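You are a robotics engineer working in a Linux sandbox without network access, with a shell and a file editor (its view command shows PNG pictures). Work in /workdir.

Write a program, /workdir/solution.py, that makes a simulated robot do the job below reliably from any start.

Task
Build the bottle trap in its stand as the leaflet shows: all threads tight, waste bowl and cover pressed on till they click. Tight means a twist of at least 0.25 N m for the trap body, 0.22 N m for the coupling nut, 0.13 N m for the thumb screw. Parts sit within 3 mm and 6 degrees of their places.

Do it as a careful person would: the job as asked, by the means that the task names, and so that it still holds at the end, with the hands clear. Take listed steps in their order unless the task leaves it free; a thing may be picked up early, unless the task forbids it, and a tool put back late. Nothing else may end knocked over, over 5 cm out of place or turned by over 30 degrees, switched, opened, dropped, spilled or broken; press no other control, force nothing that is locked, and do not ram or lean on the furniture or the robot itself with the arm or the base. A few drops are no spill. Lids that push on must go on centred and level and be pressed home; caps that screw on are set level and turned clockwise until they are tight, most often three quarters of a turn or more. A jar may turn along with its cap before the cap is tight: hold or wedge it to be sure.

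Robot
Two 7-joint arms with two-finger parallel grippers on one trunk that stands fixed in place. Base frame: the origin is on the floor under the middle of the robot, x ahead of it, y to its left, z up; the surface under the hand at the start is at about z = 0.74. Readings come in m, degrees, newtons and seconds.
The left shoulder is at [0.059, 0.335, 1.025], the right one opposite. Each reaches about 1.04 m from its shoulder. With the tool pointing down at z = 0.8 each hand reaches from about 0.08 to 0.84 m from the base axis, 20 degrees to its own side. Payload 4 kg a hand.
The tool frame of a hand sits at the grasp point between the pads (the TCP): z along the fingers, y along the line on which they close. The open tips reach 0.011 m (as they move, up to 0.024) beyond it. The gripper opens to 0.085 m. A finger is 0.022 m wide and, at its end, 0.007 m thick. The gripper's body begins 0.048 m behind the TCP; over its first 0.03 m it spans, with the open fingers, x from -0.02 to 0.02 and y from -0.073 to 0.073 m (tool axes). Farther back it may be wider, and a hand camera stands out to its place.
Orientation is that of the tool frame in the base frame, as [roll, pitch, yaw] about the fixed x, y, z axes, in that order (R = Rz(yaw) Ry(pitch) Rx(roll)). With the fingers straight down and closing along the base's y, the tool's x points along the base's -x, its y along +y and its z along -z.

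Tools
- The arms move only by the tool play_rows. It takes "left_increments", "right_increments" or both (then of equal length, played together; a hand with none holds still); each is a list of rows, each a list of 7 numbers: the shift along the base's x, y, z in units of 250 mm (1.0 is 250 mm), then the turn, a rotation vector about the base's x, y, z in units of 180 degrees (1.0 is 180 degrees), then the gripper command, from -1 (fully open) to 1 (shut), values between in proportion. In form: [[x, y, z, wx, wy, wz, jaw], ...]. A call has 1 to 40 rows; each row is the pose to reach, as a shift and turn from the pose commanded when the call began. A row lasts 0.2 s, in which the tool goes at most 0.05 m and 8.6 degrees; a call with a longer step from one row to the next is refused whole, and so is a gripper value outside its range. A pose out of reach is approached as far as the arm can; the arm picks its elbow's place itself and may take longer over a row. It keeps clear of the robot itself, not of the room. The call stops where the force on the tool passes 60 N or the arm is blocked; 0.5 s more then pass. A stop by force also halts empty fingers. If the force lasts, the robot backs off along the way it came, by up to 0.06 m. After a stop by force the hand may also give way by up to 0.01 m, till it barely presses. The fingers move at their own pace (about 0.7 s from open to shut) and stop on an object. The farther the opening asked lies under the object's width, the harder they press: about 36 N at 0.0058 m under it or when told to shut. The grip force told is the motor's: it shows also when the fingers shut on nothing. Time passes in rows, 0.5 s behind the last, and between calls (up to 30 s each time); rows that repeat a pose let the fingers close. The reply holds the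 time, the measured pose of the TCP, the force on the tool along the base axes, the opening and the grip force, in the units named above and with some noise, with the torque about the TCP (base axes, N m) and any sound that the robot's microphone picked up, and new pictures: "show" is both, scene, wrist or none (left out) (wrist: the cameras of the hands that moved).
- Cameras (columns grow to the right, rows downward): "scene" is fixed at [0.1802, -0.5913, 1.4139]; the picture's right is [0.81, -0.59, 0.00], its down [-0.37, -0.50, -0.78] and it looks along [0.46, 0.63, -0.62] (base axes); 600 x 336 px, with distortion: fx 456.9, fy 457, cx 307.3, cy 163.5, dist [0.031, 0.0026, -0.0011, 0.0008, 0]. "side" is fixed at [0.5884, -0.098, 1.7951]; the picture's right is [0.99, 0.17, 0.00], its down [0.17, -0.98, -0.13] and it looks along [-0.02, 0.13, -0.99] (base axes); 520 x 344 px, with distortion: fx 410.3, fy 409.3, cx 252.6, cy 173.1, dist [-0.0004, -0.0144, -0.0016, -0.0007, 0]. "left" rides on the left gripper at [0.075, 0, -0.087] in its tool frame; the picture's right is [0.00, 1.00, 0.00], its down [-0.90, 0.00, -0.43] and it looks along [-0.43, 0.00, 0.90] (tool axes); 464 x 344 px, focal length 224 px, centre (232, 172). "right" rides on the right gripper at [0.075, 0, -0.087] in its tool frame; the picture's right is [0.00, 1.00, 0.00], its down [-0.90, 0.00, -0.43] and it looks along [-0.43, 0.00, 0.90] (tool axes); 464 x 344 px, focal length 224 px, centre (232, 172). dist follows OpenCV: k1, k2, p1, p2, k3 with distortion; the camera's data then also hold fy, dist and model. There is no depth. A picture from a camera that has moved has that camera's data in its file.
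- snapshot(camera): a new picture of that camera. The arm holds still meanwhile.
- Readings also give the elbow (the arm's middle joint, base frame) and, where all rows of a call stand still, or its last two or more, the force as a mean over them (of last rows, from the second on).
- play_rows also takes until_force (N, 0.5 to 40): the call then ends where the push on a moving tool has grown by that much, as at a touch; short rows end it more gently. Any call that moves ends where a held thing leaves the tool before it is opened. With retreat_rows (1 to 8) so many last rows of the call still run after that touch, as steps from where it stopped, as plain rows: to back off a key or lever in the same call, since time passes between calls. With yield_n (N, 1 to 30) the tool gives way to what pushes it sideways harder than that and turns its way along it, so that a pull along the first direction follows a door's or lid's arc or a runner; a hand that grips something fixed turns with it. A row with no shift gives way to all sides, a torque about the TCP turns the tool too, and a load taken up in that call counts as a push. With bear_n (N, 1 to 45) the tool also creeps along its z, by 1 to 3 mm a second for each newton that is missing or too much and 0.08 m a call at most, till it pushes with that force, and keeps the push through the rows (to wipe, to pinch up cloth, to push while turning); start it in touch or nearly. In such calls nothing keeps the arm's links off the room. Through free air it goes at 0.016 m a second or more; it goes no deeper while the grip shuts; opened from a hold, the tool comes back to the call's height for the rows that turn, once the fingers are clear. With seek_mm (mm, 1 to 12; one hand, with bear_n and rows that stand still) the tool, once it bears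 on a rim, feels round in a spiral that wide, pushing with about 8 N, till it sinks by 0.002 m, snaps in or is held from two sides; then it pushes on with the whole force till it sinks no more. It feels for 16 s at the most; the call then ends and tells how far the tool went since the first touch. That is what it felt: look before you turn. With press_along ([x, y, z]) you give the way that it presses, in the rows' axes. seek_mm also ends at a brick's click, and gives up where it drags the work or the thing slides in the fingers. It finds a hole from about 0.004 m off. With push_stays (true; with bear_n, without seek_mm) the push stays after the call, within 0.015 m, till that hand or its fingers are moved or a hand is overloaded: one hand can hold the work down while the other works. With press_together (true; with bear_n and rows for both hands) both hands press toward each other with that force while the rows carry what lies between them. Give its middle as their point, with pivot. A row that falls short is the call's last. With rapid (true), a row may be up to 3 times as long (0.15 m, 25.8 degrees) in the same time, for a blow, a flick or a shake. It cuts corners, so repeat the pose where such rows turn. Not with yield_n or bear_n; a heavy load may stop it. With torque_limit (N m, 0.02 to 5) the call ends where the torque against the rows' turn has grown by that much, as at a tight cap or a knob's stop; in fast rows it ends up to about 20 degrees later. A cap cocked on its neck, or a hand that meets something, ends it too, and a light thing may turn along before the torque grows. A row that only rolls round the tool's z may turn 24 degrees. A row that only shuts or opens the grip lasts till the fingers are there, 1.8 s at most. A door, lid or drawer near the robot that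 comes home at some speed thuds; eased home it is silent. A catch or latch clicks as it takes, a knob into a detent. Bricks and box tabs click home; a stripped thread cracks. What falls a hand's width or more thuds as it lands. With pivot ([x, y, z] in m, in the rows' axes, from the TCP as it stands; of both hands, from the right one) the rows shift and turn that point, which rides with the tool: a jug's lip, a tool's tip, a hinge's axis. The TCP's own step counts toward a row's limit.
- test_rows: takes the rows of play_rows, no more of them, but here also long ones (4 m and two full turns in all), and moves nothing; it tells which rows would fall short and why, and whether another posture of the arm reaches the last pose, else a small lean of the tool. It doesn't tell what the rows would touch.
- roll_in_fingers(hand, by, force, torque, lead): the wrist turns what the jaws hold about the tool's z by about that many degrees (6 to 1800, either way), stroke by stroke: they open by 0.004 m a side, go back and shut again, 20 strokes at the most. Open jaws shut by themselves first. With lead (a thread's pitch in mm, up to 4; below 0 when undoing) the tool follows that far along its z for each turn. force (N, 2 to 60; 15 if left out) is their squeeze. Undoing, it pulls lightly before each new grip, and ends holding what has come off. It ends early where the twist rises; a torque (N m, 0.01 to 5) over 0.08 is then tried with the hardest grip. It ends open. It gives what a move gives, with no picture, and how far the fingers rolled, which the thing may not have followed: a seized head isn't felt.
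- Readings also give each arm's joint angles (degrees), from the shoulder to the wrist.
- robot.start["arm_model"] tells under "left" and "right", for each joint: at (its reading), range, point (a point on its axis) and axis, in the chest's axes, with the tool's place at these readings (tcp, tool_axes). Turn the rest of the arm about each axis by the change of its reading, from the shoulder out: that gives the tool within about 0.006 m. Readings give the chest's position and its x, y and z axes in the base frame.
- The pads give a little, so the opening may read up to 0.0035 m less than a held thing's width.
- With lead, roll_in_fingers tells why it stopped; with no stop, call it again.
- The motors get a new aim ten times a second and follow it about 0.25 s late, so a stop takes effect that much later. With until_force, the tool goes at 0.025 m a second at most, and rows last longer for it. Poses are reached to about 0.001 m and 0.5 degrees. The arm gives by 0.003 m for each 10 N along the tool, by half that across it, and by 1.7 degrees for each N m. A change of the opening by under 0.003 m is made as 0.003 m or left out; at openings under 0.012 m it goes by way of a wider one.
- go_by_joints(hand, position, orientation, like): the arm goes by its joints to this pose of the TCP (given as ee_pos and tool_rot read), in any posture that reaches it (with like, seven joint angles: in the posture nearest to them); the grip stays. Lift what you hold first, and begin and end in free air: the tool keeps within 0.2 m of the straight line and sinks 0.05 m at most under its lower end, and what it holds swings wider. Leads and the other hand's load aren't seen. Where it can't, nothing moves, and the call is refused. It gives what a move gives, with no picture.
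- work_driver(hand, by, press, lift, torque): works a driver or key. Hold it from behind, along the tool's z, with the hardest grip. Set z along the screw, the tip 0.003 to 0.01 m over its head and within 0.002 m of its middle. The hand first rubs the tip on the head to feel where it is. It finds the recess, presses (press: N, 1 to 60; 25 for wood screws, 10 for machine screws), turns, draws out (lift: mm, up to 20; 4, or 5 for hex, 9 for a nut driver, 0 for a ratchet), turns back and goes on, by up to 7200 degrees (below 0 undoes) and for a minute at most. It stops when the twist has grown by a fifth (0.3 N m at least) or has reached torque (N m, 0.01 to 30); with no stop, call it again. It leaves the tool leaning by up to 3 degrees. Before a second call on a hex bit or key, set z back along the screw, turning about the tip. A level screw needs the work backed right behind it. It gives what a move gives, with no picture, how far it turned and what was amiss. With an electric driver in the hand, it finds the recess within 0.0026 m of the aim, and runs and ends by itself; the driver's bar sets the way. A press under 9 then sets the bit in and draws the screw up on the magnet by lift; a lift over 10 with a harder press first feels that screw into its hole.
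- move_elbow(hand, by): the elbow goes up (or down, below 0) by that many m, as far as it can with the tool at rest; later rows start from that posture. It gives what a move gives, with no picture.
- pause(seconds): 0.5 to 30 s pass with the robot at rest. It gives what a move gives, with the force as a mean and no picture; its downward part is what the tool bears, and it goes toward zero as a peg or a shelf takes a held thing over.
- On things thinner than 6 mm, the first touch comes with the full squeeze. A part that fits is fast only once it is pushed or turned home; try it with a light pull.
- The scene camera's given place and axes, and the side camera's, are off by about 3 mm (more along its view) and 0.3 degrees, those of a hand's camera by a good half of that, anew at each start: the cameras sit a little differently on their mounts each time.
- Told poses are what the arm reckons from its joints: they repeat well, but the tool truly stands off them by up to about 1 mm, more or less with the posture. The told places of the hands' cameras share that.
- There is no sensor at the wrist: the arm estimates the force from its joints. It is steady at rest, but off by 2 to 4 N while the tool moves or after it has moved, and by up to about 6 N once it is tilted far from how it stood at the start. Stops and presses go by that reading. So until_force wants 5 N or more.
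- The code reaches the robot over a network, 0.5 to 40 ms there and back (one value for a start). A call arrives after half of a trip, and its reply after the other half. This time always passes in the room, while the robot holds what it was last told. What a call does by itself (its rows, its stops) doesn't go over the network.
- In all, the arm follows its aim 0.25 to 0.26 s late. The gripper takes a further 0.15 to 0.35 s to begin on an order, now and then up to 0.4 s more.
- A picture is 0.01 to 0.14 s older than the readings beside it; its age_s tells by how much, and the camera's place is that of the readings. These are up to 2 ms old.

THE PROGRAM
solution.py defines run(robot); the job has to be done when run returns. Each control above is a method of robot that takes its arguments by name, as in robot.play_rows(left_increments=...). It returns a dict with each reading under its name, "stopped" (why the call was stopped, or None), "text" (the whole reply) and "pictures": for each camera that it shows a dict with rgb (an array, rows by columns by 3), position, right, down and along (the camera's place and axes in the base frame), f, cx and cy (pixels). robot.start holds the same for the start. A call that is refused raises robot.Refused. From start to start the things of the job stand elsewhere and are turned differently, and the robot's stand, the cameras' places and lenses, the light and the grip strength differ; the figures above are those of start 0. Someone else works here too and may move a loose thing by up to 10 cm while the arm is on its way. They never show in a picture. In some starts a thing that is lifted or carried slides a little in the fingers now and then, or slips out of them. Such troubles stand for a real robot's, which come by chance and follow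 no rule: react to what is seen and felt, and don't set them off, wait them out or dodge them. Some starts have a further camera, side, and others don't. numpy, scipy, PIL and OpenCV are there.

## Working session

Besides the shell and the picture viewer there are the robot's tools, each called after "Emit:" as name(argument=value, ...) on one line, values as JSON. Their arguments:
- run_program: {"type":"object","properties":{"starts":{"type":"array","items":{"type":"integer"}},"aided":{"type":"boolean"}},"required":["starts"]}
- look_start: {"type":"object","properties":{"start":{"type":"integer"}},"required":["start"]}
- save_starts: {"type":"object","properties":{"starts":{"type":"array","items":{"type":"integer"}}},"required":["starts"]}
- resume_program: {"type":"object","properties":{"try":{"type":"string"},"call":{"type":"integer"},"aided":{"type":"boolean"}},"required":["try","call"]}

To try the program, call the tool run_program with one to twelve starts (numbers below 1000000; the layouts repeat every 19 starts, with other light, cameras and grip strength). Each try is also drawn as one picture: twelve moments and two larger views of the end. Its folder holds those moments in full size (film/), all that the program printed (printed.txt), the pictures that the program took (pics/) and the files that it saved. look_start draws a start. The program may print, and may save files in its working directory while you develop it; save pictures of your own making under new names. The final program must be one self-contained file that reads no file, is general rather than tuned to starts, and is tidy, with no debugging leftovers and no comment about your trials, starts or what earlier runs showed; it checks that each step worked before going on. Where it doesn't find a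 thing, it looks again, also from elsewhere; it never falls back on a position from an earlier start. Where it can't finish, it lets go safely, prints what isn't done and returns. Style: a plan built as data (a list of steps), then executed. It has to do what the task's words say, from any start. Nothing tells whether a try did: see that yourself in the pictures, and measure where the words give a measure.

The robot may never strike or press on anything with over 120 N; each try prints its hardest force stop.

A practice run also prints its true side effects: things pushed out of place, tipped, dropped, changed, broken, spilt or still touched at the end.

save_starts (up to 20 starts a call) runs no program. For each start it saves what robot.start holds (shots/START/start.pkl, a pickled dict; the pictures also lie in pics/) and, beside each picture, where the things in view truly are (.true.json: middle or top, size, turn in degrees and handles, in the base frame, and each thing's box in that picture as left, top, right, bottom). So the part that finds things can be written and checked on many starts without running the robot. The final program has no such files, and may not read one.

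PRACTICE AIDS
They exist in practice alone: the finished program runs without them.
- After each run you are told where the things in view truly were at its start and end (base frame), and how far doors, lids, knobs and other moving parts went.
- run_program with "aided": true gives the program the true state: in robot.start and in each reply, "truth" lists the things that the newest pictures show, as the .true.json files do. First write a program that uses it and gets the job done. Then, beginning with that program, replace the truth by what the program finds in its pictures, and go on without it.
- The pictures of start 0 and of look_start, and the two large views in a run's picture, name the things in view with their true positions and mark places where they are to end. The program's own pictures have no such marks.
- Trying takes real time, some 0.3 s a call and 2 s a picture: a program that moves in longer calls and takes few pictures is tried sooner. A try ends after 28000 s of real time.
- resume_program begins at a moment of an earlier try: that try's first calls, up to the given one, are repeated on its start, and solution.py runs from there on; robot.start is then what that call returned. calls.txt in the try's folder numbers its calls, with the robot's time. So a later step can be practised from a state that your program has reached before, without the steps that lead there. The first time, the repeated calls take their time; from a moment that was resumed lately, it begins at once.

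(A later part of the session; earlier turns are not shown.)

```bash
cd /workdir; cat src/a_geom.py src/b_parts.py src/c_hand.py
```

```text
import itertools
from dataclasses import dataclass, replace
from functools import cached_property, lru_cache, partial

import cv2
import numpy as np
from scipy import ndimage, optimize
from scipy.spatial.transform import Rotation

MM = 0.001
EX, EY, EZ = np.eye(3)


# ---------------------------------------------------------------- frames

def turn(axis, degrees):
    return Rotation.from_rotvec(np.asarray(axis, float) * degrees, degrees=True).as_matrix()


def frame(rot=np.eye(3), pos=(0, 0, 0)):
    pose = np.eye(4)
    pose[:3, :3], pose[:3, 3] = rot, pos
    return pose


def shift(x=0.0, y=0.0, z=0.0):
    return frame(pos=(x, y, z))


def inverse(pose):
    return frame(pose[:3, :3].T, -pose[:3, :3].T @ pose[:3, 3])


def apply(pose, points):
    return np.asarray(points) @ pose[:3, :3].T + pose[:3, 3]


def rotation_vector(rot):
    return Rotation.from_matrix(rot).as_rotvec(degrees=True)


def unit(vector):
    return vector / np.maximum(np.linalg.norm(vector, axis=-1, keepdims=True), 1e-12)


def angle_between(a, b):
    return float(np.degrees(np.arccos(np.clip(unit(a) @ unit(b), -1, 1))))


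def heading(vector):
    return float(np.degrees(np.arctan2(vector[1], vector[0])))


def wrap(degrees, period=360.0):
    return (degrees + period / 2) % period - period / 2


def turned_about(pose, point, rot):
    return frame(rot, point - rot @ point) @ pose


def blend(start, end, share):
    rot = Rotation.from_rotvec(rotation_vector(end[:3, :3] @ start[:3, :3].T) * share, degrees=True).as_matrix()
    return frame(rot @ start[:3, :3], start[:3, 3] + share * (end[:3, 3] - start[:3, 3]))


def gap(a, b):
    """Distance and angle between two poses."""
    return np.linalg.norm(a[:3, 3] - b[:3, 3]), np.linalg.norm(rotation_vector(a[:3, :3] @ b[:3, :3].T))


# ---------------------------------------------------------------- shapes

class Solid:
    """A turned solid, or a regular prism, from its counter-clockwise (radius, height) outline in mm."""

    CELL = 0.25 * MM

    def __init__(self, outline, sides=0, pose=np.eye(4)):
        self.outline = np.array(outline, float) * MM
        self.sides, self.pose, self.to_local = sides, pose, np.linalg.inv(pose)
        cells = np.round(self.outline / self.CELL).astype(np.int32) + 8
        cells[cells[:, 0] == 8, 0] = 0
        section = np.zeros(cells.max(0)[::-1] + 8, np.uint8)
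        cv2.fillPoly(section, [cells], 1)
        self.section = cv2.erode(section, np.ones((4, 4), np.uint8)).astype(bool)

    def contains(self, points):
        x, y, z = np.moveaxis(apply(self.to_local, points), -1, 0)
        radius = np.hypot(x, y)
        if self.sides:
            step = 2 * np.pi / self.sides
            radius = radius * np.cos((np.arctan2(y, x) + step / 2) % step - step / 2)
        rows, cols = self.section.shape
        return self.section[np.clip((z / self.CELL + 8.5).astype(int), 0, rows - 1),
                            np.minimum((radius / self.CELL + 8.5).astype(int), cols - 1)]

    def ring(self, radius, height, angles):
        if self.sides:
            step = 2 * np.pi / self.sides
            facing = np.round(angles / step) * step
            radius = radius / np.cos(angles - facing)
        else:
            facing = angles
        flat = np.zeros_like(angles)
        return (np.stack([radius * np.cos(angles), radius * np.sin(angles), flat + height], -1),
                np.stack([-np.sin(facing), np.cos(facing), flat], -1))

    def edges(self, eye, spacing):
        """Points and tangents of the creases and of the outline as seen from the eye."""
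        ex, ey, ez = apply(self.to_local, eye)
        found = []
        for (r0, z0), (r1, z1) in zip(self.outline, np.roll(self.outline, -1, 0)):
            if r0 > 0:
                count = max(8, int(2 * np.pi * r0 / spacing))
                found.append(self.ring(r0, z0, (np.arange(count) + 0.5) * 2 * np.pi / count))
            if z1 - z0 < 2.4 * MM or min(r0, r1) <= 0:
                continue
            if self.sides:
                angles = (np.arange(self.sides) + 0.5) * 2 * np.pi / self.sides
            else:
                cosine = (r0 + (r1 - r0) / (z1 - z0) * (ez - z0)) / max(np.hypot(ex, ey), 1e-9)
                if abs(cosine) >= 1:
                    continue
                angles = np.arctan2(ey, ex) + np.arccos(cosine) * np.array([-1, 1])
            count = max(1, int((z1 - z0) / spacing))
            share = (np.arange(count)[:, None] + 0.5) / count
            for low, high in zip(self.ring(r0, z0, angles)[0], self.ring(r1, z1, angles)[0]):
                found.append((low + share * (high - low), np.tile(unit(high - low), (count, 1))))
        points, tangents = (np.concatenate(column) for column in zip(*found))
        return apply(self.pose, points), tangents @ self.pose[:3, :3].T

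    def surface(self, spacing):
        points = []
        for start, end in zip(self.outline, np.roll(self.outline, -1, 0)):
            count = max(1, int(round(np.linalg.norm(end - start) / spacing)))
            for radius, height in start + (end - start) * np.arange(count)[:, None] / count:
                around = max(1, int(np.ceil(2 * np.pi * radius / spacing)))
                points.append(self.ring(radius, height, np.arange(around) * 2 * np.pi / around)[0])
        return apply(self.pose, np.concatenate(points))


class Box:
    """A box between two corners given in mm."""

    def __init__(self, low, high):
        self.low, self.high = np.array(low, float) * MM, np.array(high, float) * MM

    def contains(self, points):
        return np.all((points > self.low + 0.3 * MM) & (points < self.high - 0.3 * MM), -1)

    def edges(self, eye, spacing):
        points, tangents = [], []
        for axis in range(3):
            count = max(1, int((self.high - self.low)[axis] / spacing))
            for corner in itertools.product(*[(self.low[i], self.high[i]) if i != axis else (0,) for i in range(3)]):
                along = self.low[axis] + (self.high - self.low)[axis] * (np.arange(count) + 0.5) / count
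                points.append(np.array(corner) + along[:, None] * np.eye(3)[axis])
                tangents.append(np.tile(np.eye(3)[axis], (count, 1)))
        return np.concatenate(points), np.concatenate(tangents)

    def surface(self, spacing):
        ticks = [np.linspace(a, b, int(np.ceil((b - a) / spacing)) + 1) for a, b in zip(self.low, self.high)]
        points = np.stack(np.meshgrid(*ticks), -1).reshape(-1, 3)
        return points[~self.contains(points)]


class Shape:
    """A union of solids."""

    def __init__(self, *solids):
        self.solids = solids
        self.cloud = np.concatenate([solid.surface(4 * MM) for solid in solids])
        self.middle = (self.cloud.min(0) + self.cloud.max(0)) / 2
        self.reach = np.linalg.norm(self.cloud - self.middle, axis=1).max()
        self.samples = self.cloud[np.linspace(0, len(self.cloud) - 1, 97).astype(int)]

    def contains(self, points):
        return np.any([solid.contains(points) for solid in self.solids], 0)

    def hides(self, points, eye, step=1.0 * MM):
        """Which points lie behind this shape as seen from the eye, all in the shape's frame."""
        hidden = np.zeros(len(points), bool)
        rays = unit(eye - points)
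        nearest = np.sum((self.middle - points) * rays, 1)
        chord = self.reach ** 2 - np.sum((self.middle - points) ** 2, 1) + nearest ** 2
        close = (chord > 0) & (nearest + np.sqrt(np.abs(chord)) > 0)
        if close.any():
            first = np.maximum(nearest - np.sqrt(np.abs(chord)), 0.6 * MM)[close]
            length = (nearest + np.sqrt(np.abs(chord)))[close] - first
            travel = first[:, None] + np.arange(0, max(length.max(), step), step)
            samples = points[close, None] + travel[..., None] * rays[close, None]
            hidden[close] = self.contains(samples.astype(np.float32)).any(1)
        return hidden

    def visible_edges(self, eye, spacing):
        points, tangents = (np.concatenate(column) for column in zip(*[s.edges(eye, spacing) for s in self.solids]))
        seen = ~self.hides(points, eye)
        return points[seen], tangents[seen]

    def settled(self, down):
        """The pose in which the shape comes to rest at height 0 when it is set down this way round."""
        arms, basis = self.cloud - self.cloud.mean(0), np.eye(3)[np.abs(down) < 0.5]
        if not down[2]:
            lean = optimize.minimize(lambda lean: (arms @ unit(down + lean @ basis)).max(), [0, 0], method="Nelder-Mead",
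                                     options={"initial_simplex": [[0.05, 0.05], [-0.05, 0.05], [0, -0.05]]}).x
            down = unit(down + lean @ basis)
        rot = turn(unit(np.cross(down, -EZ)) if down[2] < 1 else EX, angle_between(down, -EZ))
        return frame(rot, -EZ * (self.cloud @ rot[2]).min())
# ---------------------------------------------------------------- the kit (lengths in mm)

def tube(inner, outer, height, foot=0.0):
    return [(inner, foot), (outer, foot), (outer, foot + height), (inner, foot + height)]


def turned(*outline):
    return Shape(Solid(outline))


def rails(x, y):
    return [Box((x - 34, y + side * 12 - 3.3, 0), (x + 34, y + side * 12 + 3.3, 7)) for side in (-1, 1)]


@dataclass(frozen=True, eq=False)
class Item:
    """A piece of the kit. Its frame has the origin under its foot and z along its axis."""

    name: str
    colour: str
    shape: Shape
    width: float = 0.0       # across the place where it is gripped
    grip: float = 0.0        # of the finger tips above its foot
    seat: float = 0.0        # of its foot above the board, once it is home
    proud: float = 0.0       # how far above the seat it rests before it is screwed or pressed home
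    period: float = 0.0      # degrees after which it looks the same again; 0 if it is round
    wall: float = 0.0        # from its axis to between the fingers, for a rubber ring, which is taken by its wall

    @property
    def height(self):
        return self.shape.cloud[:, 2].max()

    @property
    def is_ring(self):
        return self.height < 10 * MM

    def span(self, low, high):
        """Its greatest width between two heights, in mm."""
        points = self.shape.solids[0].surface(2 * MM)
        return round(2 * np.hypot(*points[(points[:, 2] >= low) & (points[:, 2] <= high), :2].T).max() / MM, 1)

    @cached_property
    def rests(self):
        """The ways it can lie on a level surface: upright, on a side, upside down; a ring also on its rails."""
        if self.is_ring:
            return [shift(z=RAIL_HEIGHT), np.eye(4)]
        side = self.shape.settled(EY)
        sides = [side] if abs(side[2, 2]) < 0.99 else []
        if self.period == 360:
            sides += [side @ frame(turn(EZ, -roll)) for roll in (102, 204)]
        return [np.eye(4), *sides, self.shape.settled(EZ)]


TABLE_HEIGHT, BOARD_THICKNESS, RAIL_HEIGHT = 0.74, 16 * MM, 7 * MM
BOARD_HALF_SIZE = np.array([145, 360]) * MM
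SCREW_PEG = shift(5 * MM, -220 * MM)
FIXTURES = Shape(*rails(95, 130), *rails(-85, 220), *rails(-85, 305), *rails(5, -130), *rails(95, -130),
                 Solid(tube(0, 12, 22), pose=shift(5 * MM, 220 * MM)), Solid(tube(3.4, 9, 15), pose=SCREW_PEG))
BOARD = Item("parts board", "board", Shape(Box((-145, -360, -16), (145, 360, 0)), *FIXTURES.solids), period=360)
STAND = Item("stand", "wood", Shape(Box((-70, -80, 0), (70, 80, 20)),
                                    Solid(tube(25.8, 36, 14, 20), 6, frame(turn(EZ, 90)))), period=180)

CUP = Item("trap cup", "white", Shape(
    Solid([(0, 15.4), (29.6, 15.4), (29.6, 40.6), (26.1, 40.6), (26.1, 58), (23.3, 58), (23.3, 19), (0, 19)]),
    Solid(tube(0, 25.2, 15.4), 6, frame(turn(EZ, 90)))), width=52, grip=44, seat=20, period=60)
SIEVE = Item("hair sieve", "teal", turned((0, 0), (22.5, 0), (22.5, 49), (19.4, 49), (19.4, 2), (0, 2)),
             width=44.8, grip=40.5, seat=39)
SEAL = Item("cup seal", "black", turned(*tube(26.6, 30, 5)), width=5.8, grip=1.5, seat=60.4, wall=27.1)
BODY = Item("trap body", "white", Shape(
    Solid([(27, 0), (29.7, 0), (29.7, 62.5), (27.4, 64.5), (20.9, 64.5), (20.9, 76), (16.6, 76), (16.6, 60), (27, 60)]),
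    Solid(tube(13, 16, 42.5, 27), pose=frame(turn(EY, 90), (0, 0, 43 * MM)))),
    width=42, grip=66, seat=65, proud=6, period=360)
PIPE = Item("dip pipe", "grey", turned((13.3, 0), (15.8, 0), (15.8, 71.6), (19.3, 71.6), (19.3, 74.6), (15.8, 74.6),
                                       (15.8, 127), (13.3, 127)), width=32, grip=98, seat=69.4)
WASHER = Item("pipe washer", "red", turned(*tube(16.5, 20.5, 7)), width=8.2, grip=3.5, seat=144, wall=16.4)
SLIP_RING = Item("slip ring", "blue", turned(*tube(16.6, 20.5, 5)), width=40.8, seat=151)
NUT = Item("coupling nut", "white", turned((22.2, 0), (25.3, 0), (25.3, 29), (17.2, 29), (17.2, 26.2), (22.2, 26.2)),
           width=50.8, grip=13, seat=131, proud=6)
BOWL = Item("waste bowl", "white", turned(
    (16.3, 0), (20, 0), (20, 19.2), (25.7, 19.2), (25.7, 36.7), (29.9, 36.7), (29.9, 40.5), (24.2, 40.5), (24.2, 48),
    (22.1, 48), (22.1, 22), (6.5, 22), (6.5, 29.5), (3.3, 29.5), (3.3, 18), (16.3, 18)),
    width=48.4, grip=41.5, seat=178, proud=1.2)
GASKET = Item("waste gasket", "orange", turned(*tube(24.9, 30, 5)), width=7.7, grip=2, seat=218.4, wall=26.2)
FIBRE_WASHER = Item("fibre washer", "yellow", turned(*tube(24.7, 30, 4)), width=59.6, seat=223.2)
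STRAINER = Item("waste strainer", "steel", turned(
    (3.7, 0), (21.3, 0), (21.3, 16.1), (29.7, 16.1), (29.7, 18.5), (19.1, 18.5), (19.1, 2.2), (3.7, 2.2)),
    width=59.2, grip=12, seat=211.2)
SCREW = Item("thumb screw", "brass", turned((0, 0), (2.7, 0), (2.7, 13.2), (8.8, 13.2), (8.8, 43), (0, 43)),
             width=17.6, grip=30, seat=202, proud=6)
COVER = Item("waste cover", "steel", turned(
    (9.3, 0), (13.8, 0), (13.8, 11.2), (29, 11.2), (29, 15.7), (25.9, 18.8), (0, 18.8), (0, 11.2), (9.3, 11.2)),
    width=57.6, grip=9, seat=233.6, proud=1.6)
PARTS = (CUP, SIEVE, SEAL, BODY, PIPE, WASHER, SLIP_RING, NUT, BOWL, GASKET, FIBRE_WASHER, STRAINER, SCREW, COVER)
# ---------------------------------------------------------------- the hand (tool frame)

FULL_OPENING, PAD_HALF_WIDTH, JAW_ROOM = 0.085, 11 * MM, 10 * MM
DOWN = np.diag([-1.0, 1.0, -1.0])


def tip_reach(opening):
    """How far the finger tips reach beyond the tool's origin at this opening."""
    sine = 0.643 - (FULL_OPENING - opening) / 2 / 0.05715
    return 0.011 + 0.05715 * (np.sqrt(1 - sine ** 2) - 0.766)


def tool_rotation(yaw, pitch=0.0):
    """Fingers down, camera opposite to the yaw heading; the pitch swings the fingers toward that heading."""
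    return turn(EZ, yaw) @ turn(EY, -pitch) @ DOWN


def hand_boxes(opening):
    """Boxes that enclose the hand and the wrist; the first two are the pads."""
    y, z = opening / 2 / MM, tip_reach(opening) / MM
    fingers = [(11, y, y + 7, z - 37.5, z), (8, y, y + 15, z - 10, z - 4), (8, y, y + 19, z - 17, z - 10),
               (12, y, y + 25, z - 26, z - 17), (18, y, y + 33, z - 45, z - 26),
               (20, max(y - 8, 0), min(y + 45, 76), z - 62, z - 42), (20, 0, 76, -92, z - 60)]
    boxes = [Box((-x, min(s * y0, s * y1), z0), (x, max(s * y0, s * y1), z1))
             for x, y0, y1, z0, z1 in fingers for s in (-1, 1)]
    return boxes + [Box((-20, -42, -100), (20, 42, -48)), Box((-55, -20, -121), (-30, 20, -81)),
                    Box((62, -25, -115), (98, 25, -81)), Box((38, -20, -125), (75, 20, -100)),
                    Box((35, -45, -177), (85, 45, -128)), Box((-42, -42, -360), (42, 42, -97))]


@lru_cache
def hand_cloud(opening):
    """Points on the hand, closer together on the fingers."""
    return np.concatenate([box.surface((5 if i < 10 else 12) * MM) for i, box in enumerate(hand_boxes(opening))])


@dataclass(frozen=True, eq=False)
class Grasp:
    """A way to hold a part: the tool's pose in the part's frame, the width between the pads, and how poor a way it is."""

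    tool: np.ndarray
    width: float
    cost: float = 0.0

    @property
    def opening(self):
        return self.width + JAW_ROOM


def clasp(width, grip, spin=0.0, pitch=0.0, deepest=np.inf):
    """A grasp across a part's axis, with the pads' lowest corner at the grip height, at most so deep past the axis."""
    cosine, sine, reach = np.cos(np.radians(pitch)), np.sin(np.radians(abs(pitch))), tip_reach(width)
    past_axis = min(max(PAD_HALF_WIDTH * (2 * cosine - max(0, 1 - abs(pitch) / 30)), 10 * MM), deepest)
    along = (past_axis - reach * sine - PAD_HALF_WIDTH * abs(cosine)) * np.sign(pitch)
    tool = frame(tool_rotation(0, pitch), (along, 0, grip + reach * cosine + PAD_HALF_WIDTH * sine))
    return Grasp(frame(turn(EZ, spin)) @ tool, width)


def pinch(width, grip, spin, pitch, aside=0.0):
    """A grasp with the middle of the finger tips at the grip height, this far aside from the part's axis."""
    tips = frame(tool_rotation(0, pitch), (0, aside, grip))
    return Grasp(frame(turn(EZ, spin)) @ tips @ shift(z=-tip_reach(width)), width)
```

```bash
cd /workdir; cat src/d_vision.py src/e_scene.py
```

```text
# ---------------------------------------------------------------- pictures

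BOARD_RGB = np.array([72.0, 88.0, 76.0])
# log(red/green), log(blue/green), their spread, and the range of log brightness, with the board at BOARD_RGB
COLOURS = {"board": (-0.18, -0.13, 0.07, 3.3, 4.62), "table": (-0.20, -0.17, 0.07, 4.8, 5.5),
           "wood": (0.30, -0.38, 0.12, 3.6, 5.4), "white": (0.04, 0.01, 0.08, 4.3, 5.9),
           "grey": (0.02, 0.04, 0.08, 3.4, 5.1), "steel": (0.03, 0.03, 0.08, 3.6, 5.9),
           "black": (0.0, -0.06, 0.16, 2.0, 3.95), "teal": (-0.80, 0.0, 0.30, 2.6, 5.0),
           "blue": (-0.24, 0.39, 0.20, 3.6, 5.4), "red": (0.85, -0.12, 0.25, 3.2, 5.2),
           "orange": (0.61, -0.65, 0.20, 3.4, 5.2), "yellow": (0.17, -0.80, 0.21, 3.6, 5.4),
           "brass": (0.27, -0.93, 0.26, 3.0, 5.4)}
KINDRED = ({"white", "grey", "steel", "black"}, {"yellow", "brass"})
DIRECTIONS = 8


def kin_of(colour):
    """The colours that a picture does not tell from this one."""
    return next((group for group in KINDRED if colour in group), {colour})


class View:
    """A hand camera's picture with the camera's pose; the hand in it is masked out."""

    def __init__(self, picture, tool, opening, mount, tint=None):
        axes = Rotation.from_matrix(np.transpose([picture[key] for key in ("right", "down", "along")])).as_matrix()
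        self.told, self.tool, self.opening = frame(axes, picture["position"]), tool, opening
        self.focal, self.centre = picture["f"], np.array([picture["cx"], picture["cy"]]) - 0.5
        self.raw = cv2.GaussianBlur(np.asarray(picture["rgb"], np.float32), (0, 0), 0.6)
        self.size = np.array(self.raw.shape[1::-1])
        self.set_mount(mount)
        self.tint = self.board_colour() if tint is None else tint
        self.image, self.shares = np.float32(self.raw * BOARD_RGB / self.tint), {}

    def set_mount(self, mount):
        self.camera = self.told @ mount
        self.eye = self.camera[:3, 3]
        hand = np.zeros(self.raw.shape[:2], np.uint8)
        for box in hand_boxes(self.opening)[:15]:
            corners = self.project(apply(self.tool, list(itertools.product(*zip(box.low, box.high)))))
            cv2.fillConvexPoly(hand, cv2.convexHull(np.round(corners).astype(np.int32)), 1)
        self.free = cv2.dilate(hand, np.ones((5, 5), np.uint8)) == 0
        self.free[:3], self.free[-3:], self.free[:, :3], self.free[:, -3:] = False, False, False, False

    def move(self, offset):
        """Corrects where the hand stood when the picture was taken."""
        self.told, self.tool, self.camera = (shift(*offset) @ pose for pose in (self.told, self.tool, self.camera))
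        self.eye = self.camera[:3, 3]

    def board_colour(self):
        """The darker green in the picture."""
        red, green, blue = np.moveaxis(self.raw, -1, 0)
        greenish = self.free & (green > 1.04 * red) & (green > 1.06 * blue) & (green > 30)
        pixels = self.raw[greenish] if greenish.any() else BOARD_RGB[None]
        return np.median(pixels[pixels[:, 1] <= np.median(pixels[:, 1])], 0)

    def project(self, points):
        local = (points - self.eye) @ self.camera[:3, :3]
        return local[..., :2] / np.maximum(local[..., 2:], 0.005) * self.focal + self.centre

    def pixels(self, uv):
        cols, rows = np.moveaxis(np.clip(uv + 0.5, 0, self.size - 1).astype(int), -1, 0)
        return rows, cols

    def sees(self, points):
        return self.free[self.pixels(self.project(points))]

    @cached_property
    def likeness(self):
        """For each colour, how much each pixel looks like it."""
        red, green, blue = np.moveaxis(np.log(self.image + 8), -1, 0)
        level, likeness = (red + green + blue) / 3, {}
        for name, (warm, cool, spread, darkest, brightest) in COLOURS.items():
            misfit = (((red - green - warm) ** 2 + (blue - green - cool) ** 2) / spread ** 2
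                      + (level - np.clip(level, darkest, brightest)) ** 2 / 0.12 ** 2)
            likeness[name] = 1 / (1 + misfit / 2) ** 2
        return likeness

    def share(self, colour):
        """For each pixel, how surely it has this colour rather than an unrelated one."""
        if colour not in self.shares:
            kin = kin_of(colour) - {colour}
            best = np.max([likeness for name, likeness in self.likeness.items() if name not in kin], 0)
            self.shares[colour] = (self.likeness[colour] / (best + 0.01)) ** 2
        return self.shares[colour]

    @cached_property
    def edge_maps(self):
        """For each direction across an edge, how clear an edge there is at each pixel."""
        smooth = np.log(cv2.GaussianBlur(self.image, (0, 0), 0.5) + 25)
        across, down = (cv2.Sobel(smooth, -1, dx, 1 - dx) / 8 for dx in (1, 0))
        total = np.linalg.norm(np.hypot(across, down), axis=2) + 1e-6
        maps = []
        for angle in np.arange(DIRECTIONS) * np.pi / DIRECTIONS:
            slope = np.linalg.norm(across * np.cos(angle) + down * np.sin(angle), axis=2)
            maps.append(slope ** 2 / (slope ** 2 + 0.055 ** 2) * (slope / total) ** 4)
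        return np.array(maps, np.float32)

    def hidden(self, points, others):
        hidden = np.zeros(len(points), bool)
        for shape, pose in others:
            back = inverse(pose)
            hidden |= shape.hides(apply(back, points), apply(back, self.eye))
        return hidden

    def shown(self, item, pose, others=()):
        """The share of the item that is in the picture and not hidden."""
        points = apply(pose, item.shape.samples[::2])
        return np.mean(self.sees(points) & ~self.hidden(points, others))

    def outline(self, shape, pose, others=(), pixels=2.5):
        """The shape's edge points and tangents (in its frame) that the camera can see."""
        eye = apply(inverse(pose), self.eye)
        spacing = pixels * np.linalg.norm(eye - shape.middle) / self.focal
        points, tangents = shape.visible_edges(eye, spacing)
        seen = ~self.hidden(apply(pose, points), others)
        return points[seen], tangents[seen]

    def across(self, points, tangents):
        """Pixels of edge points and the unit normals of the edges in the picture."""
        uv = self.project(points)
        along = unit(self.project(points + 1e-4 * tangents) - uv)
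        return uv, along[:, ::-1] * [-1, 1]

    def measure(self, pose, outline, radius):
        """Finds the picture's edges near an outline: world points, pixel gradients, offsets and weights."""
        points = apply(pose, outline[0])
        uv, normal = self.across(points, outline[1] @ pose[:3, :3].T)
        steps = np.arange(-radius - 1, radius + 1.01, 0.25)
        profile = 0
        for side in (-1, 0, 1):
            at = np.float32(uv[:, None] + steps[:, None] * normal[:, None] + side * (normal[:, ::-1] * [1, -1])[:, None])
            profile = profile + cv2.remap(self.image, at[..., 0], at[..., 1], cv2.INTER_CUBIC) / 3
        slope, steps = np.linalg.norm(profile[:, 4:] - profile[:, :-4], axis=2), steps[3:-3]
        before, here, after = slope[:, :-2], slope[:, 1:-1], slope[:, 2:]
        merit = (here >= after) * (here > before) * np.minimum(here, 30) * np.exp(-(steps / radius) ** 2)
        best = np.arange(len(uv)), merit.argmax(1)
        offset = steps[best[1]] + 0.125 * (before - after)[best] / np.minimum((before - 2 * here + after)[best], -1e-6)
        weight = np.clip((here[best] - 4) / 15, 0, 1) * (merit[best] > 0) / (1 + (offset / (0.4 * radius)) ** 2) ** 2
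        gradient = np.stack([np.sum((self.project(points + 1e-5 * axis) - uv) * normal, 1) / 1e-5
                             for axis in np.eye(3)], 1)
        return points, gradient, np.where(weight > 0, offset, 0), weight * self.free[self.pixels(uv)]

    def edge_layers(self, normal):
        return np.round(np.arctan2(normal[:, 1], normal[:, 0]) * DIRECTIONS / np.pi).astype(int) % DIRECTIONS

    def clarity(self, shape, pose, others=(), moves=np.zeros((1, 3))):
        """How many clear edges of the picture lie on those of the shape at the pose, after each move."""
        points, tangents = self.outline(shape, pose, others)
        points = apply(pose, points)
        layers = self.edge_layers(self.across(points, tangents @ pose[:3, :3].T)[1])
        at = self.pixels(self.project(points + moves[:, None]))
        return np.sum(self.edge_maps[(layers, *at)] * self.free[at], 1)

    def agreement(self, item, pose, others=(), moves=np.zeros((1, 3))):
        """How well edges and colours bear out the item at the pose, after each move, and how much of it shows."""
        points, tangents = self.outline(item.shape, pose, pixels=4)
        points, body = apply(pose, points), apply(pose, item.shape.samples)
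        uv, normal = self.across(points, tangents @ pose[:3, :3].T)
        facing = self.edge_layers(normal)
        distance = np.linalg.norm(apply(pose, item.shape.middle) - self.eye)
        sideways = np.c_[normal, 0 * facing] @ self.camera[:3, :3].T * 3.5 * distance / self.focal
        beside = np.concatenate([points + sideways, points - sideways])
        behind = beside + unit(beside - self.eye) * 2 * item.shape.reach
        beside = beside[~self.hidden(behind, [(item.shape, pose)])]
        means, shown = [], 1.0
        for samples, layer in ((points, None), (body, self.share(item.colour)), (beside, self.share(item.colour))):
            rows, cols = self.pixels(self.project(samples + moves[:, None]))
            seen = self.free[rows, cols] & ~self.hidden(samples, others)
            values = self.edge_maps[facing, rows, cols] if layer is None else layer[rows, cols]
            means.append(np.sum(values * seen, 1) / (seen.sum(1) + 1))
            shown = np.minimum(shown, seen.sum(1) / (len(samples) + 1))
        return np.sqrt(np.maximum(means[0] * (means[1] - means[2]), 0)), shown


# ---------------------------------------------------------------- fitting shapes to pictures

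def twist_rows(points, gradient, centre, axes):
    """How a shift and a turn about the centre, in these axes, move edge points across their edges."""
    return np.hstack([gradient @ axes, np.cross(points - centre, gradient) @ axes])


def twisted(pose, twist, centre, axes=np.eye(3)):
    rot = Rotation.from_rotvec(axes @ twist[3:]).as_matrix()
    return shift(*(axes @ twist[:3])) @ turned_about(pose, centre, rot)


def variances(slack):
    """Variances from a slack: three shifts in mm and three turns in degrees."""
    return (np.array(slack) * np.repeat([MM, np.pi / 180], 3)) ** 2


def fit(shape, pose, views, slack, others=(), radius=4.0, axes=np.eye(3), centre=None):
    """Moves a shape, within its slack, until its edges lie on those in the pictures."""
    centre = apply(pose, shape.middle) if centre is None else centre
    prior, twist, found = 1 / variances(slack), np.zeros(6), pose
    for step in range(9):
        if step in (0, 4):
            outlines = [view.outline(shape, found, others) for view in views]
        matrix, vector = np.diag(prior), -prior * twist
        for view, outline in zip(views, outlines):
            if len(outline[0]):
                points, gradient, offset, weight = view.measure(found, outline, max(1.5, radius * 0.72 ** step))
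                rows = twist_rows(points, gradient, centre + axes @ twist[:3], axes)
                depth = np.r_[0.008 * (centre - view.eye) @ axes, 0, 0, 0]
                doubt = np.diag(variances((0.2, 0.2, 0.2, 0.4, 0.4, 0.1))) + np.outer(depth, depth)
                weighted = np.linalg.solve(np.eye(6) + (rows.T * weight) @ rows @ doubt, rows.T * weight)
                matrix, vector = matrix + weighted @ rows, vector + weighted @ offset
        twist = twist + np.linalg.solve(matrix, vector)
        found = twisted(pose, twist, centre, axes)
    return found


def level_moves(reach, step):
    steps = np.arange(-reach, reach + step / 2, step)
    return np.array([(x, y, 0) for x in steps for y in steps])


def clearest(things, views, reach, others=()):
    """The level shift, within the reach, that puts the edges of these shapes and poses on the clearest ones seen."""
    moves = level_moves(reach, reach / 10)
    scores = sum(view.clarity(*thing, [*others, *(rest for rest in things if rest is not thing)], moves)
                 for thing in things for view in views)
    return shift(*moves[scores.argmax()])


def calibrate(views, landmarks, mount):
    """Finds how a camera sits on its mount, and where the landmarks are, from views at several headings."""
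    poses = [clearest([landmark], views, 10 * MM) @ landmark[1] for landmark in landmarks]
    prior = 1 / np.concatenate([variances((2, 2, 2, 0.2, 0.2, 0.2))] + [variances((20, 20, 0.2, 0.03, 0.03, 3))] * len(poses))
    state = np.r_[mount[:3, 3], np.radians(rotation_vector(mount[:3, :3])), np.zeros(6 * len(poses))]
    for step in range(10):
        if step in (0, 5):
            outlines = [[view.outline(shape, pose, pixels=4) for (shape, _), pose in zip(landmarks, poses)]
                        for view in views]
        matrix, vector = np.diag(prior), -prior * state
        for view, sights in zip(views, outlines):
            square, column = np.zeros_like(matrix), np.zeros_like(vector)
            for i, (pose, outline) in enumerate(zip(poses, sights)):
                points, gradient, offset, weight = view.measure(pose, outline, max(1.5, 4 * 0.8 ** step))
                rows = np.zeros((len(points), len(prior)))
                rows[:, :6] = -twist_rows(points, gradient, view.eye, view.camera[:3, :3])
                rows[:, 6 * i + 6:6 * i + 12] = twist_rows(points, gradient, pose[:3, 3], np.eye(3))
                square, column = square + (rows.T * weight) @ rows, column + rows.T @ (weight * offset)
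            own = square[:, :6] @ np.linalg.inv(square[:6, :6] + np.diag(1 / variances((0.3, 0.3, 0.3, 0.04, 0.04, 0.04))))
            matrix, vector = matrix + square - own @ square[:6], vector + column - own @ column[:6]
        change = np.linalg.solve(matrix, vector)
        state += change
        mount = mount @ twisted(np.eye(4), change[:6], np.zeros(3))
        poses = [twisted(pose, change[6 * i + 6:6 * i + 12], pose[:3, 3]) for i, pose in enumerate(poses)]
        for view in views:
            view.set_mount(mount)
    return mount, poses
# ---------------------------------------------------------------- finding things

CELL = 2 * MM
CONVINCING, UPSIDE_DOWN_DOUBT, LEANING_DOUBT = 0.36, 0.13, 0.03
LEVEL, ASKEW = (6, 6, 0.5, 0.3, 0.3, 12), (6, 6, 5, 10, 10, 12)


def evidence(views, colour, points):
    """From -0.5 to 0.5, how well the views agree that there is something of this colour at each point."""
    total, count = 0.0, 0.5
    for view in views:
        at = view.pixels(view.project(points))
        total, count = total + (view.share(colour)[at] - 0.5) * view.free[at], count + view.free[at]
    return np.float32(total / count)


def footprint(points, cell):
    """A filter that answers to the ground covered by the points, with other colours round it."""
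    half = int(np.linalg.norm(points[:, :2], axis=1).max() / cell) + 7
    covered = np.zeros((2 * half + 1,) * 2, np.uint8)
    covered[tuple(np.round(points[:, :2] / cell).astype(int).T + half)] = 1
    covered = cv2.morphologyEx(covered, cv2.MORPH_CLOSE, np.ones((3, 3), np.uint8))
    distance = ndimage.distance_transform_edt(~ndimage.binary_fill_holes(covered))
    border = (distance > 2) & (distance < 7)
    return np.float32(covered / covered.sum() - 0.6 * border / border.sum())


def likely_poses(item, rest, views, ground, count, step=12):
    """The poses on the ground, a grid of points, at which the item's colour fills its footprint best."""
    rest = shift(*-apply(rest, item.shape.middle)[:2]) @ rest
    cloud = apply(rest, item.shape.cloud)
    found = evidence(views, item.colour, ground + EZ * np.median(cloud[:, 2]))
    yaws = np.arange(0, (item.period if abs(rest[2, 2]) > 0.99 else 360) or 1, step)
    cell = ground[1, 0, 0] - ground[0, 0, 0]
    answers = np.array([cv2.filter2D(found, -1, footprint(cloud @ turn(EZ, yaw).T, cell)) for yaw in yaws])
    best, poses = answers.max(0), []
    for _ in range(count):
        at = np.unravel_index(best.argmax(), best.shape)
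        if best[at] < 0.4 * answers.max():
            break
        poses.append(frame(turn(EZ, yaws[answers[:, at[0], at[1]].argmax()]), ground[at]) @ rest)
        best[np.linalg.norm(ground - ground[at], axis=2) < 30 * MM] = -1
    return poses


def best_views(views, item, pose, others=(), count=4):
    """The views that show most of the item, and largest."""
    shown = [view.shown(item, pose, others) for view in views]
    worth = [share ** 2 / np.linalg.norm(view.eye - pose[:3, 3]) for view, share in zip(views, shown)]
    return [views[i] for i in np.argsort(worth)[::-1][:count] if shown[i] > 0.2]


def agreement(item, pose, views, others=(), moves=np.zeros((1, 3))):
    """From 0 to 1, how well the views bear out the item at the pose, after each of the moves."""
    total, weight = np.zeros(len(moves)), 0.05
    for view in views:
        score, shown = view.agreement(item, pose, others, moves)
        total, weight = total + score * shown, weight + shown
    return total / weight


def track(item, pose, views, others=(), reach=8 * MM, slack=LEVEL):
    """Looks for the item on the level near a pose; returns how convincing the find is, and its pose."""
    views = best_views(views, item, pose, others)
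    moves = level_moves(reach, CELL)
    pose = shift(*moves[agreement(item, pose, views, others, moves).argmax()]) @ pose
    pose = fit(item.shape, pose, views, slack, others)
    return agreement(item, pose, views, others)[0], pose


def ground_grid(centre, half_size, cell=CELL):
    x, y = (np.arange(middle - half, middle + half, cell) for middle, half in zip(centre[:2], half_size))
    return np.stack(np.broadcast_arrays(x[:, None], y, centre[2]), -1)


def find_slab(item, views, ground):
    """Finds the board or the stand, whichever way round it lies; returns how convincing the find is, and its pose."""
    pose = likely_poses(item, np.eye(4), views, ground, 1, step=3)[0]
    yaw = wrap(heading(pose[:3, 0]), 180)
    return max((track(item, frame(turn(EZ, yaw + extra), pose[:3, 3]), views, (), 24 * MM, (8, 8, 1, 0.1, 0.1, 3))
                for extra in range(0, int(item.period), 180)), key=lambda find: find[0])


def is_upright(item, pose):
    return (abs(pose[2, 2]) if item.is_ring else pose[2, 2]) > 0.75


def keyed(pose, views, others=()):
    """The cup's pose, turned about its axis to where the views show the edges of its hexagon foot."""
    barrel, foot = (Shape(solid) for solid in CUP.shape.solids)
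    turns, scores = [frame(turn(EZ, spin)) for spin in np.arange(CUP.period)], 0
    for view in views:
        centred = fit(barrel, pose, [view], (2, 2, 0.3, 0.3, 0.3, 0.3), others)
        scores += np.array([view.clarity(foot, centred @ spin, [(barrel, centred), *others])[0] for spin in turns])
    return pose @ turns[ndimage.gaussian_filter1d(scores, 2, mode="wrap").argmax()]


def shared_out(items, finds):
    """The finds, best first, led by those that give each item a spot of its own with the best scores in all."""
    finds, spots, best = sorted(finds, key=lambda find: -find[0]), [], {}
    for find in finds:
        _, pose, item, _ = find
        middle = apply(pose, item.shape.middle)[:2]
        spot = next((i for i, other in enumerate(spots) if np.linalg.norm(other - middle) < 20 * MM), len(spots))
        spots += [middle] * (spot == len(spots))
        best.setdefault((items.index(item), spot), find)
    table = np.zeros((len(items), len(spots)))
    for at, find in best.items():
        table[at] = max(find[0] - CONVINCING, 0)
    chosen = [best[at] for at in zip(*optimize.linear_sum_assignment(-table)) if table[at]]
    return sorted(chosen, key=lambda find: -find[0]) + finds


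class Scene:
    """Where the board, the stand and the parts are, and which parts are built in."""

    def __init__(self, board, stand):
        self.board, self.stand = board, stand
        self.poses, self.scores, self.built, self.reliefs = {}, {}, [], {}
        self.grid = ground_grid(board[:3, 3], (0.45, 0.6))
        self.backdrop = np.zeros(self.grid.shape[:2])

    def floor(self, points):
        """The height of the table, the board or the stand's plate under each point."""
        height = np.full(np.shape(points)[:-1], self.board[2, 3] - BOARD_THICKNESS)
        for item, pose in ((BOARD, self.board), (STAND, self.stand)):
            slab = item.shape.solids[0]
            over = np.all(np.abs(apply(inverse(pose), points)[..., :2]) < slab.high[:2], -1)
            height = np.where(over, pose[2, 3] + slab.high[2], height)
        return height

    def clearance(self, item, pose):
        """How far the item at this pose is above the floor, or a ring above the rails; below 0 if it is sunk in."""
        points = apply(pose, item.shape.cloud)
        on_rails = FIXTURES.contains(apply(inverse(self.board), points) * (1, 1, 0) + EZ * RAIL_HEIGHT / 2)
        return np.min(points[:, 2] - self.floor(points) - RAIL_HEIGHT * on_rails * item.is_ring)

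    def cells(self, points):
        index = np.round((points[..., :2] - self.grid[0, 0, :2]) / CELL).astype(int)
        return tuple(np.moveaxis(np.clip(index, 0, np.array(self.grid.shape[:2]) - 1), -1, 0))

    def others(self, *without):
        return [(item.shape, pose) for item, pose in self.poses.items() if item not in without]

    def move_tower(self, stand):
        """Moves the stand on the level, with all that is built in it."""
        stand = frame(turn(EZ, heading(stand[:3, 0])), (*stand[:2, 3], self.stand[2, 3]))
        for item in self.built:
            self.poses[item] = stand @ inverse(self.stand) @ self.poses[item]
        self.stand = stand

    def on_tower(self, pose):
        """Whether something at this pose is in the stand or over it."""
        offset = pose[:3, 3] - self.stand[:3, 3]
        return bool(np.linalg.norm(offset[:2]) < 25 * MM and offset[2] > 15 * MM)

    def relief(self, *without):
        key = [pose.tobytes() for pose in (self.stand, *(pose for _, pose in self.others(*without)))]
        if self.reliefs.get(without, [None])[0] != key:
            self.reliefs = {**dict(list(self.reliefs.items())[-1:]), without: (key, Relief(self, without))}
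        return self.reliefs[without][1]

    def top(self):
        """The height of the highest part."""
        return max([apply(pose, shape.cloud)[:, 2].max() for shape, pose in self.others()] + [self.board[2, 3] + 0.04])

    def clashes(self, item, pose):
        """Whether the item at this pose would share its room with another loose part."""
        inner = apply(pose, item.shape.samples)
        for other, place in self.poses.items():
            local = apply(inverse(place), inner)
            inside = np.all((local > other.shape.cloud.min(0)) & (local < other.shape.cloud.max(0)), 1)
            if other is not item and inside.mean() > 0.3:
                return True
        return False

    def leaning(self, item, pose, views):
        """The best find near a pose for a part that has fallen and may lean on something, or lie on it."""
        views, others, options = best_views(views, item, pose), self.others(), []
        moves = np.array(list(itertools.product(range(-12, 13, 3), range(-12, 13, 3), (0, 4, 8)))) * MM
        for tilt, side in [(0, 0), *itertools.product((10, 22, 36, 52), range(0, 360, 40))]:
            tilted = turned_about(pose, apply(pose, item.shape.middle), turn(turn(EZ, side)[:, 0], tilt))
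            points = apply(tilted, item.shape.cloud)
            tilted = shift(z=self.floor(points).min() - points[:, 2].min()) @ tilted
            tried = moves if tilt else np.concatenate([moves + EZ * height * MM for height in range(0, 60, 12)])
            scores = agreement(item, tilted, views, others, tried)
            options.append((scores.max(), shift(*tried[scores.argmax()]) @ tilted))
        best = sorted(options, key=lambda option: -option[0])[:3]
        return max((track(item, pose, views, others, 2 * MM, ASKEW) for _, pose in best), key=lambda find: find[0])

    def spun(self, item, pose, views):
        """The pose, turned about the item's own axis to where the views bear it out best."""
        others = self.others()
        views = best_views(views, item, pose, others, 6)
        if item is CUP:
            return keyed(pose, views, others)
        return max((pose @ frame(turn(EZ, spin)) for spin in range(0, 360, 10)),
                   key=lambda option: agreement(item, option, views, others)[0] + 10 * min(self.clearance(item, option), 0))

    def search(self, items, views, margin=0.12):
        """Searches the board, and the table within the margin of it, for the items; returns those not found."""
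        corners = apply(self.board, [(x, y, 0) for x in (-1, 1) for y in (-1, 1)] * np.r_[BOARD_HALF_SIZE, 0])
        ground = ground_grid(self.board[:3, 3], np.ptp(corners, axis=0) / 2 + margin)
        ground[..., 2] = self.floor(ground)
        for item in items:
            self.poses.pop(item, None)
        finds = []
        for item in items:
            rivals, own = sum(other.colour in kin_of(item.colour) for other in PARTS), []
            for rest in item.rests:
                slack = ASKEW if item is BODY and abs(rest[2, 2]) < 0.99 else LEVEL
                for pose in likely_poses(item, rest, views, ground, rivals + 3):
                    if not self.clashes(item, pose):
                        score, pose = track(item, pose, views, self.others(), slack=slack)
                        afloat = abs(self.clearance(item, pose)) > 4 * MM
                        own.append((score - 2 * LEANING_DOUBT * afloat, pose, item, slack))
            own.sort(key=lambda find: -find[0])
            if own and own[0][0] < max(0.9 * self.scores.get(item, 0), CONVINCING):
                leaning = [self.leaning(item, find[1], views) for find in own[:3]]
                own += [(score - LEANING_DOUBT, pose, item, ASKEW) for score, pose in leaning]
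            finds += [(score - UPSIDE_DOWN_DOUBT * (item not in self.scores and pose[2, 2] < -0.9), pose, *rest)
                      for score, pose, *rest in own]
        for score, pose, item, slack in shared_out(items, finds):
            least = max(CONVINCING, 0.7 * self.scores.get(item, 0))
            if score > least and item not in self.poses and not self.clashes(item, pose):
                if item.period:
                    slack = slack[:5] + (0.3,) if item is CUP else slack
                    score, pose = track(item, self.spun(item, pose, views), views, self.others(), slack=slack)
                self.poses[item] = pose
                self.scores.setdefault(item, score)
        return [item for item in items if item not in self.poses]

    def map_backdrop(self, views):
        """Takes whatever hides the table behind the board for a slope like that of the propped leaflet."""
        table = self.grid - EZ * BOARD_THICKNESS
        bare = np.zeros(table.shape[:2], np.float32)
        for view in views:
            at = view.pixels(view.project(table))
            bare = np.maximum(bare, (view.share("table") + view.share("board"))[at] * view.free[at])
        for shape, pose in self.others():
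            bare[self.cells(apply(pose, shape.cloud))] = 1
        hidden = cv2.morphologyEx(np.uint8(bare < 0.5), cv2.MORPH_OPEN, np.ones((12, 12), np.uint8))
        behind = apply(inverse(self.board), table)[..., 0] * np.sign(self.board[0, 0]) - BOARD_HALF_SIZE[0]
        self.backdrop = hidden * (behind > 0) * (table[..., 2] + np.minimum(0.01 + 1.6 * behind, 0.26))


class Relief:
    """The heights of all that stands on the table, widened by a few margins."""

    MARGINS = (12 * MM, 8 * MM, 4 * MM)

    def __init__(self, scene, without=()):
        self.cells = scene.cells
        heights = np.float32(np.maximum(scene.floor(scene.grid), scene.backdrop))
        for shape, pose in [(FIXTURES, scene.board), (STAND.shape, scene.stand)] + scene.others(*without):
            points = apply(pose, shape.cloud)
            np.maximum.at(heights, self.cells(points), points[:, 2])
        discs = [cv2.getStructuringElement(cv2.MORPH_ELLIPSE, (2 * round(m / CELL) + 1,) * 2) for m in self.MARGINS]
        self.heights = [cv2.dilate(heights, disc) for disc in discs]

    def room(self, points):
        """The widest margin with which the points can be lowered to where they are, or 0."""
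        at, height = self.cells(points), points[:, 2]
        for margin, heights in zip(self.MARGINS, self.heights):
            if np.all(height - np.minimum(height - height.min(), margin) / 2 > heights[at] + 0.1 * MM):
                return margin
        return 0.0

    def lack(self, points):
        """How far the points have to rise to be well clear."""
        return np.max(self.heights[0][self.cells(points)] - points[:, 2]) + self.MARGINS[0]
```

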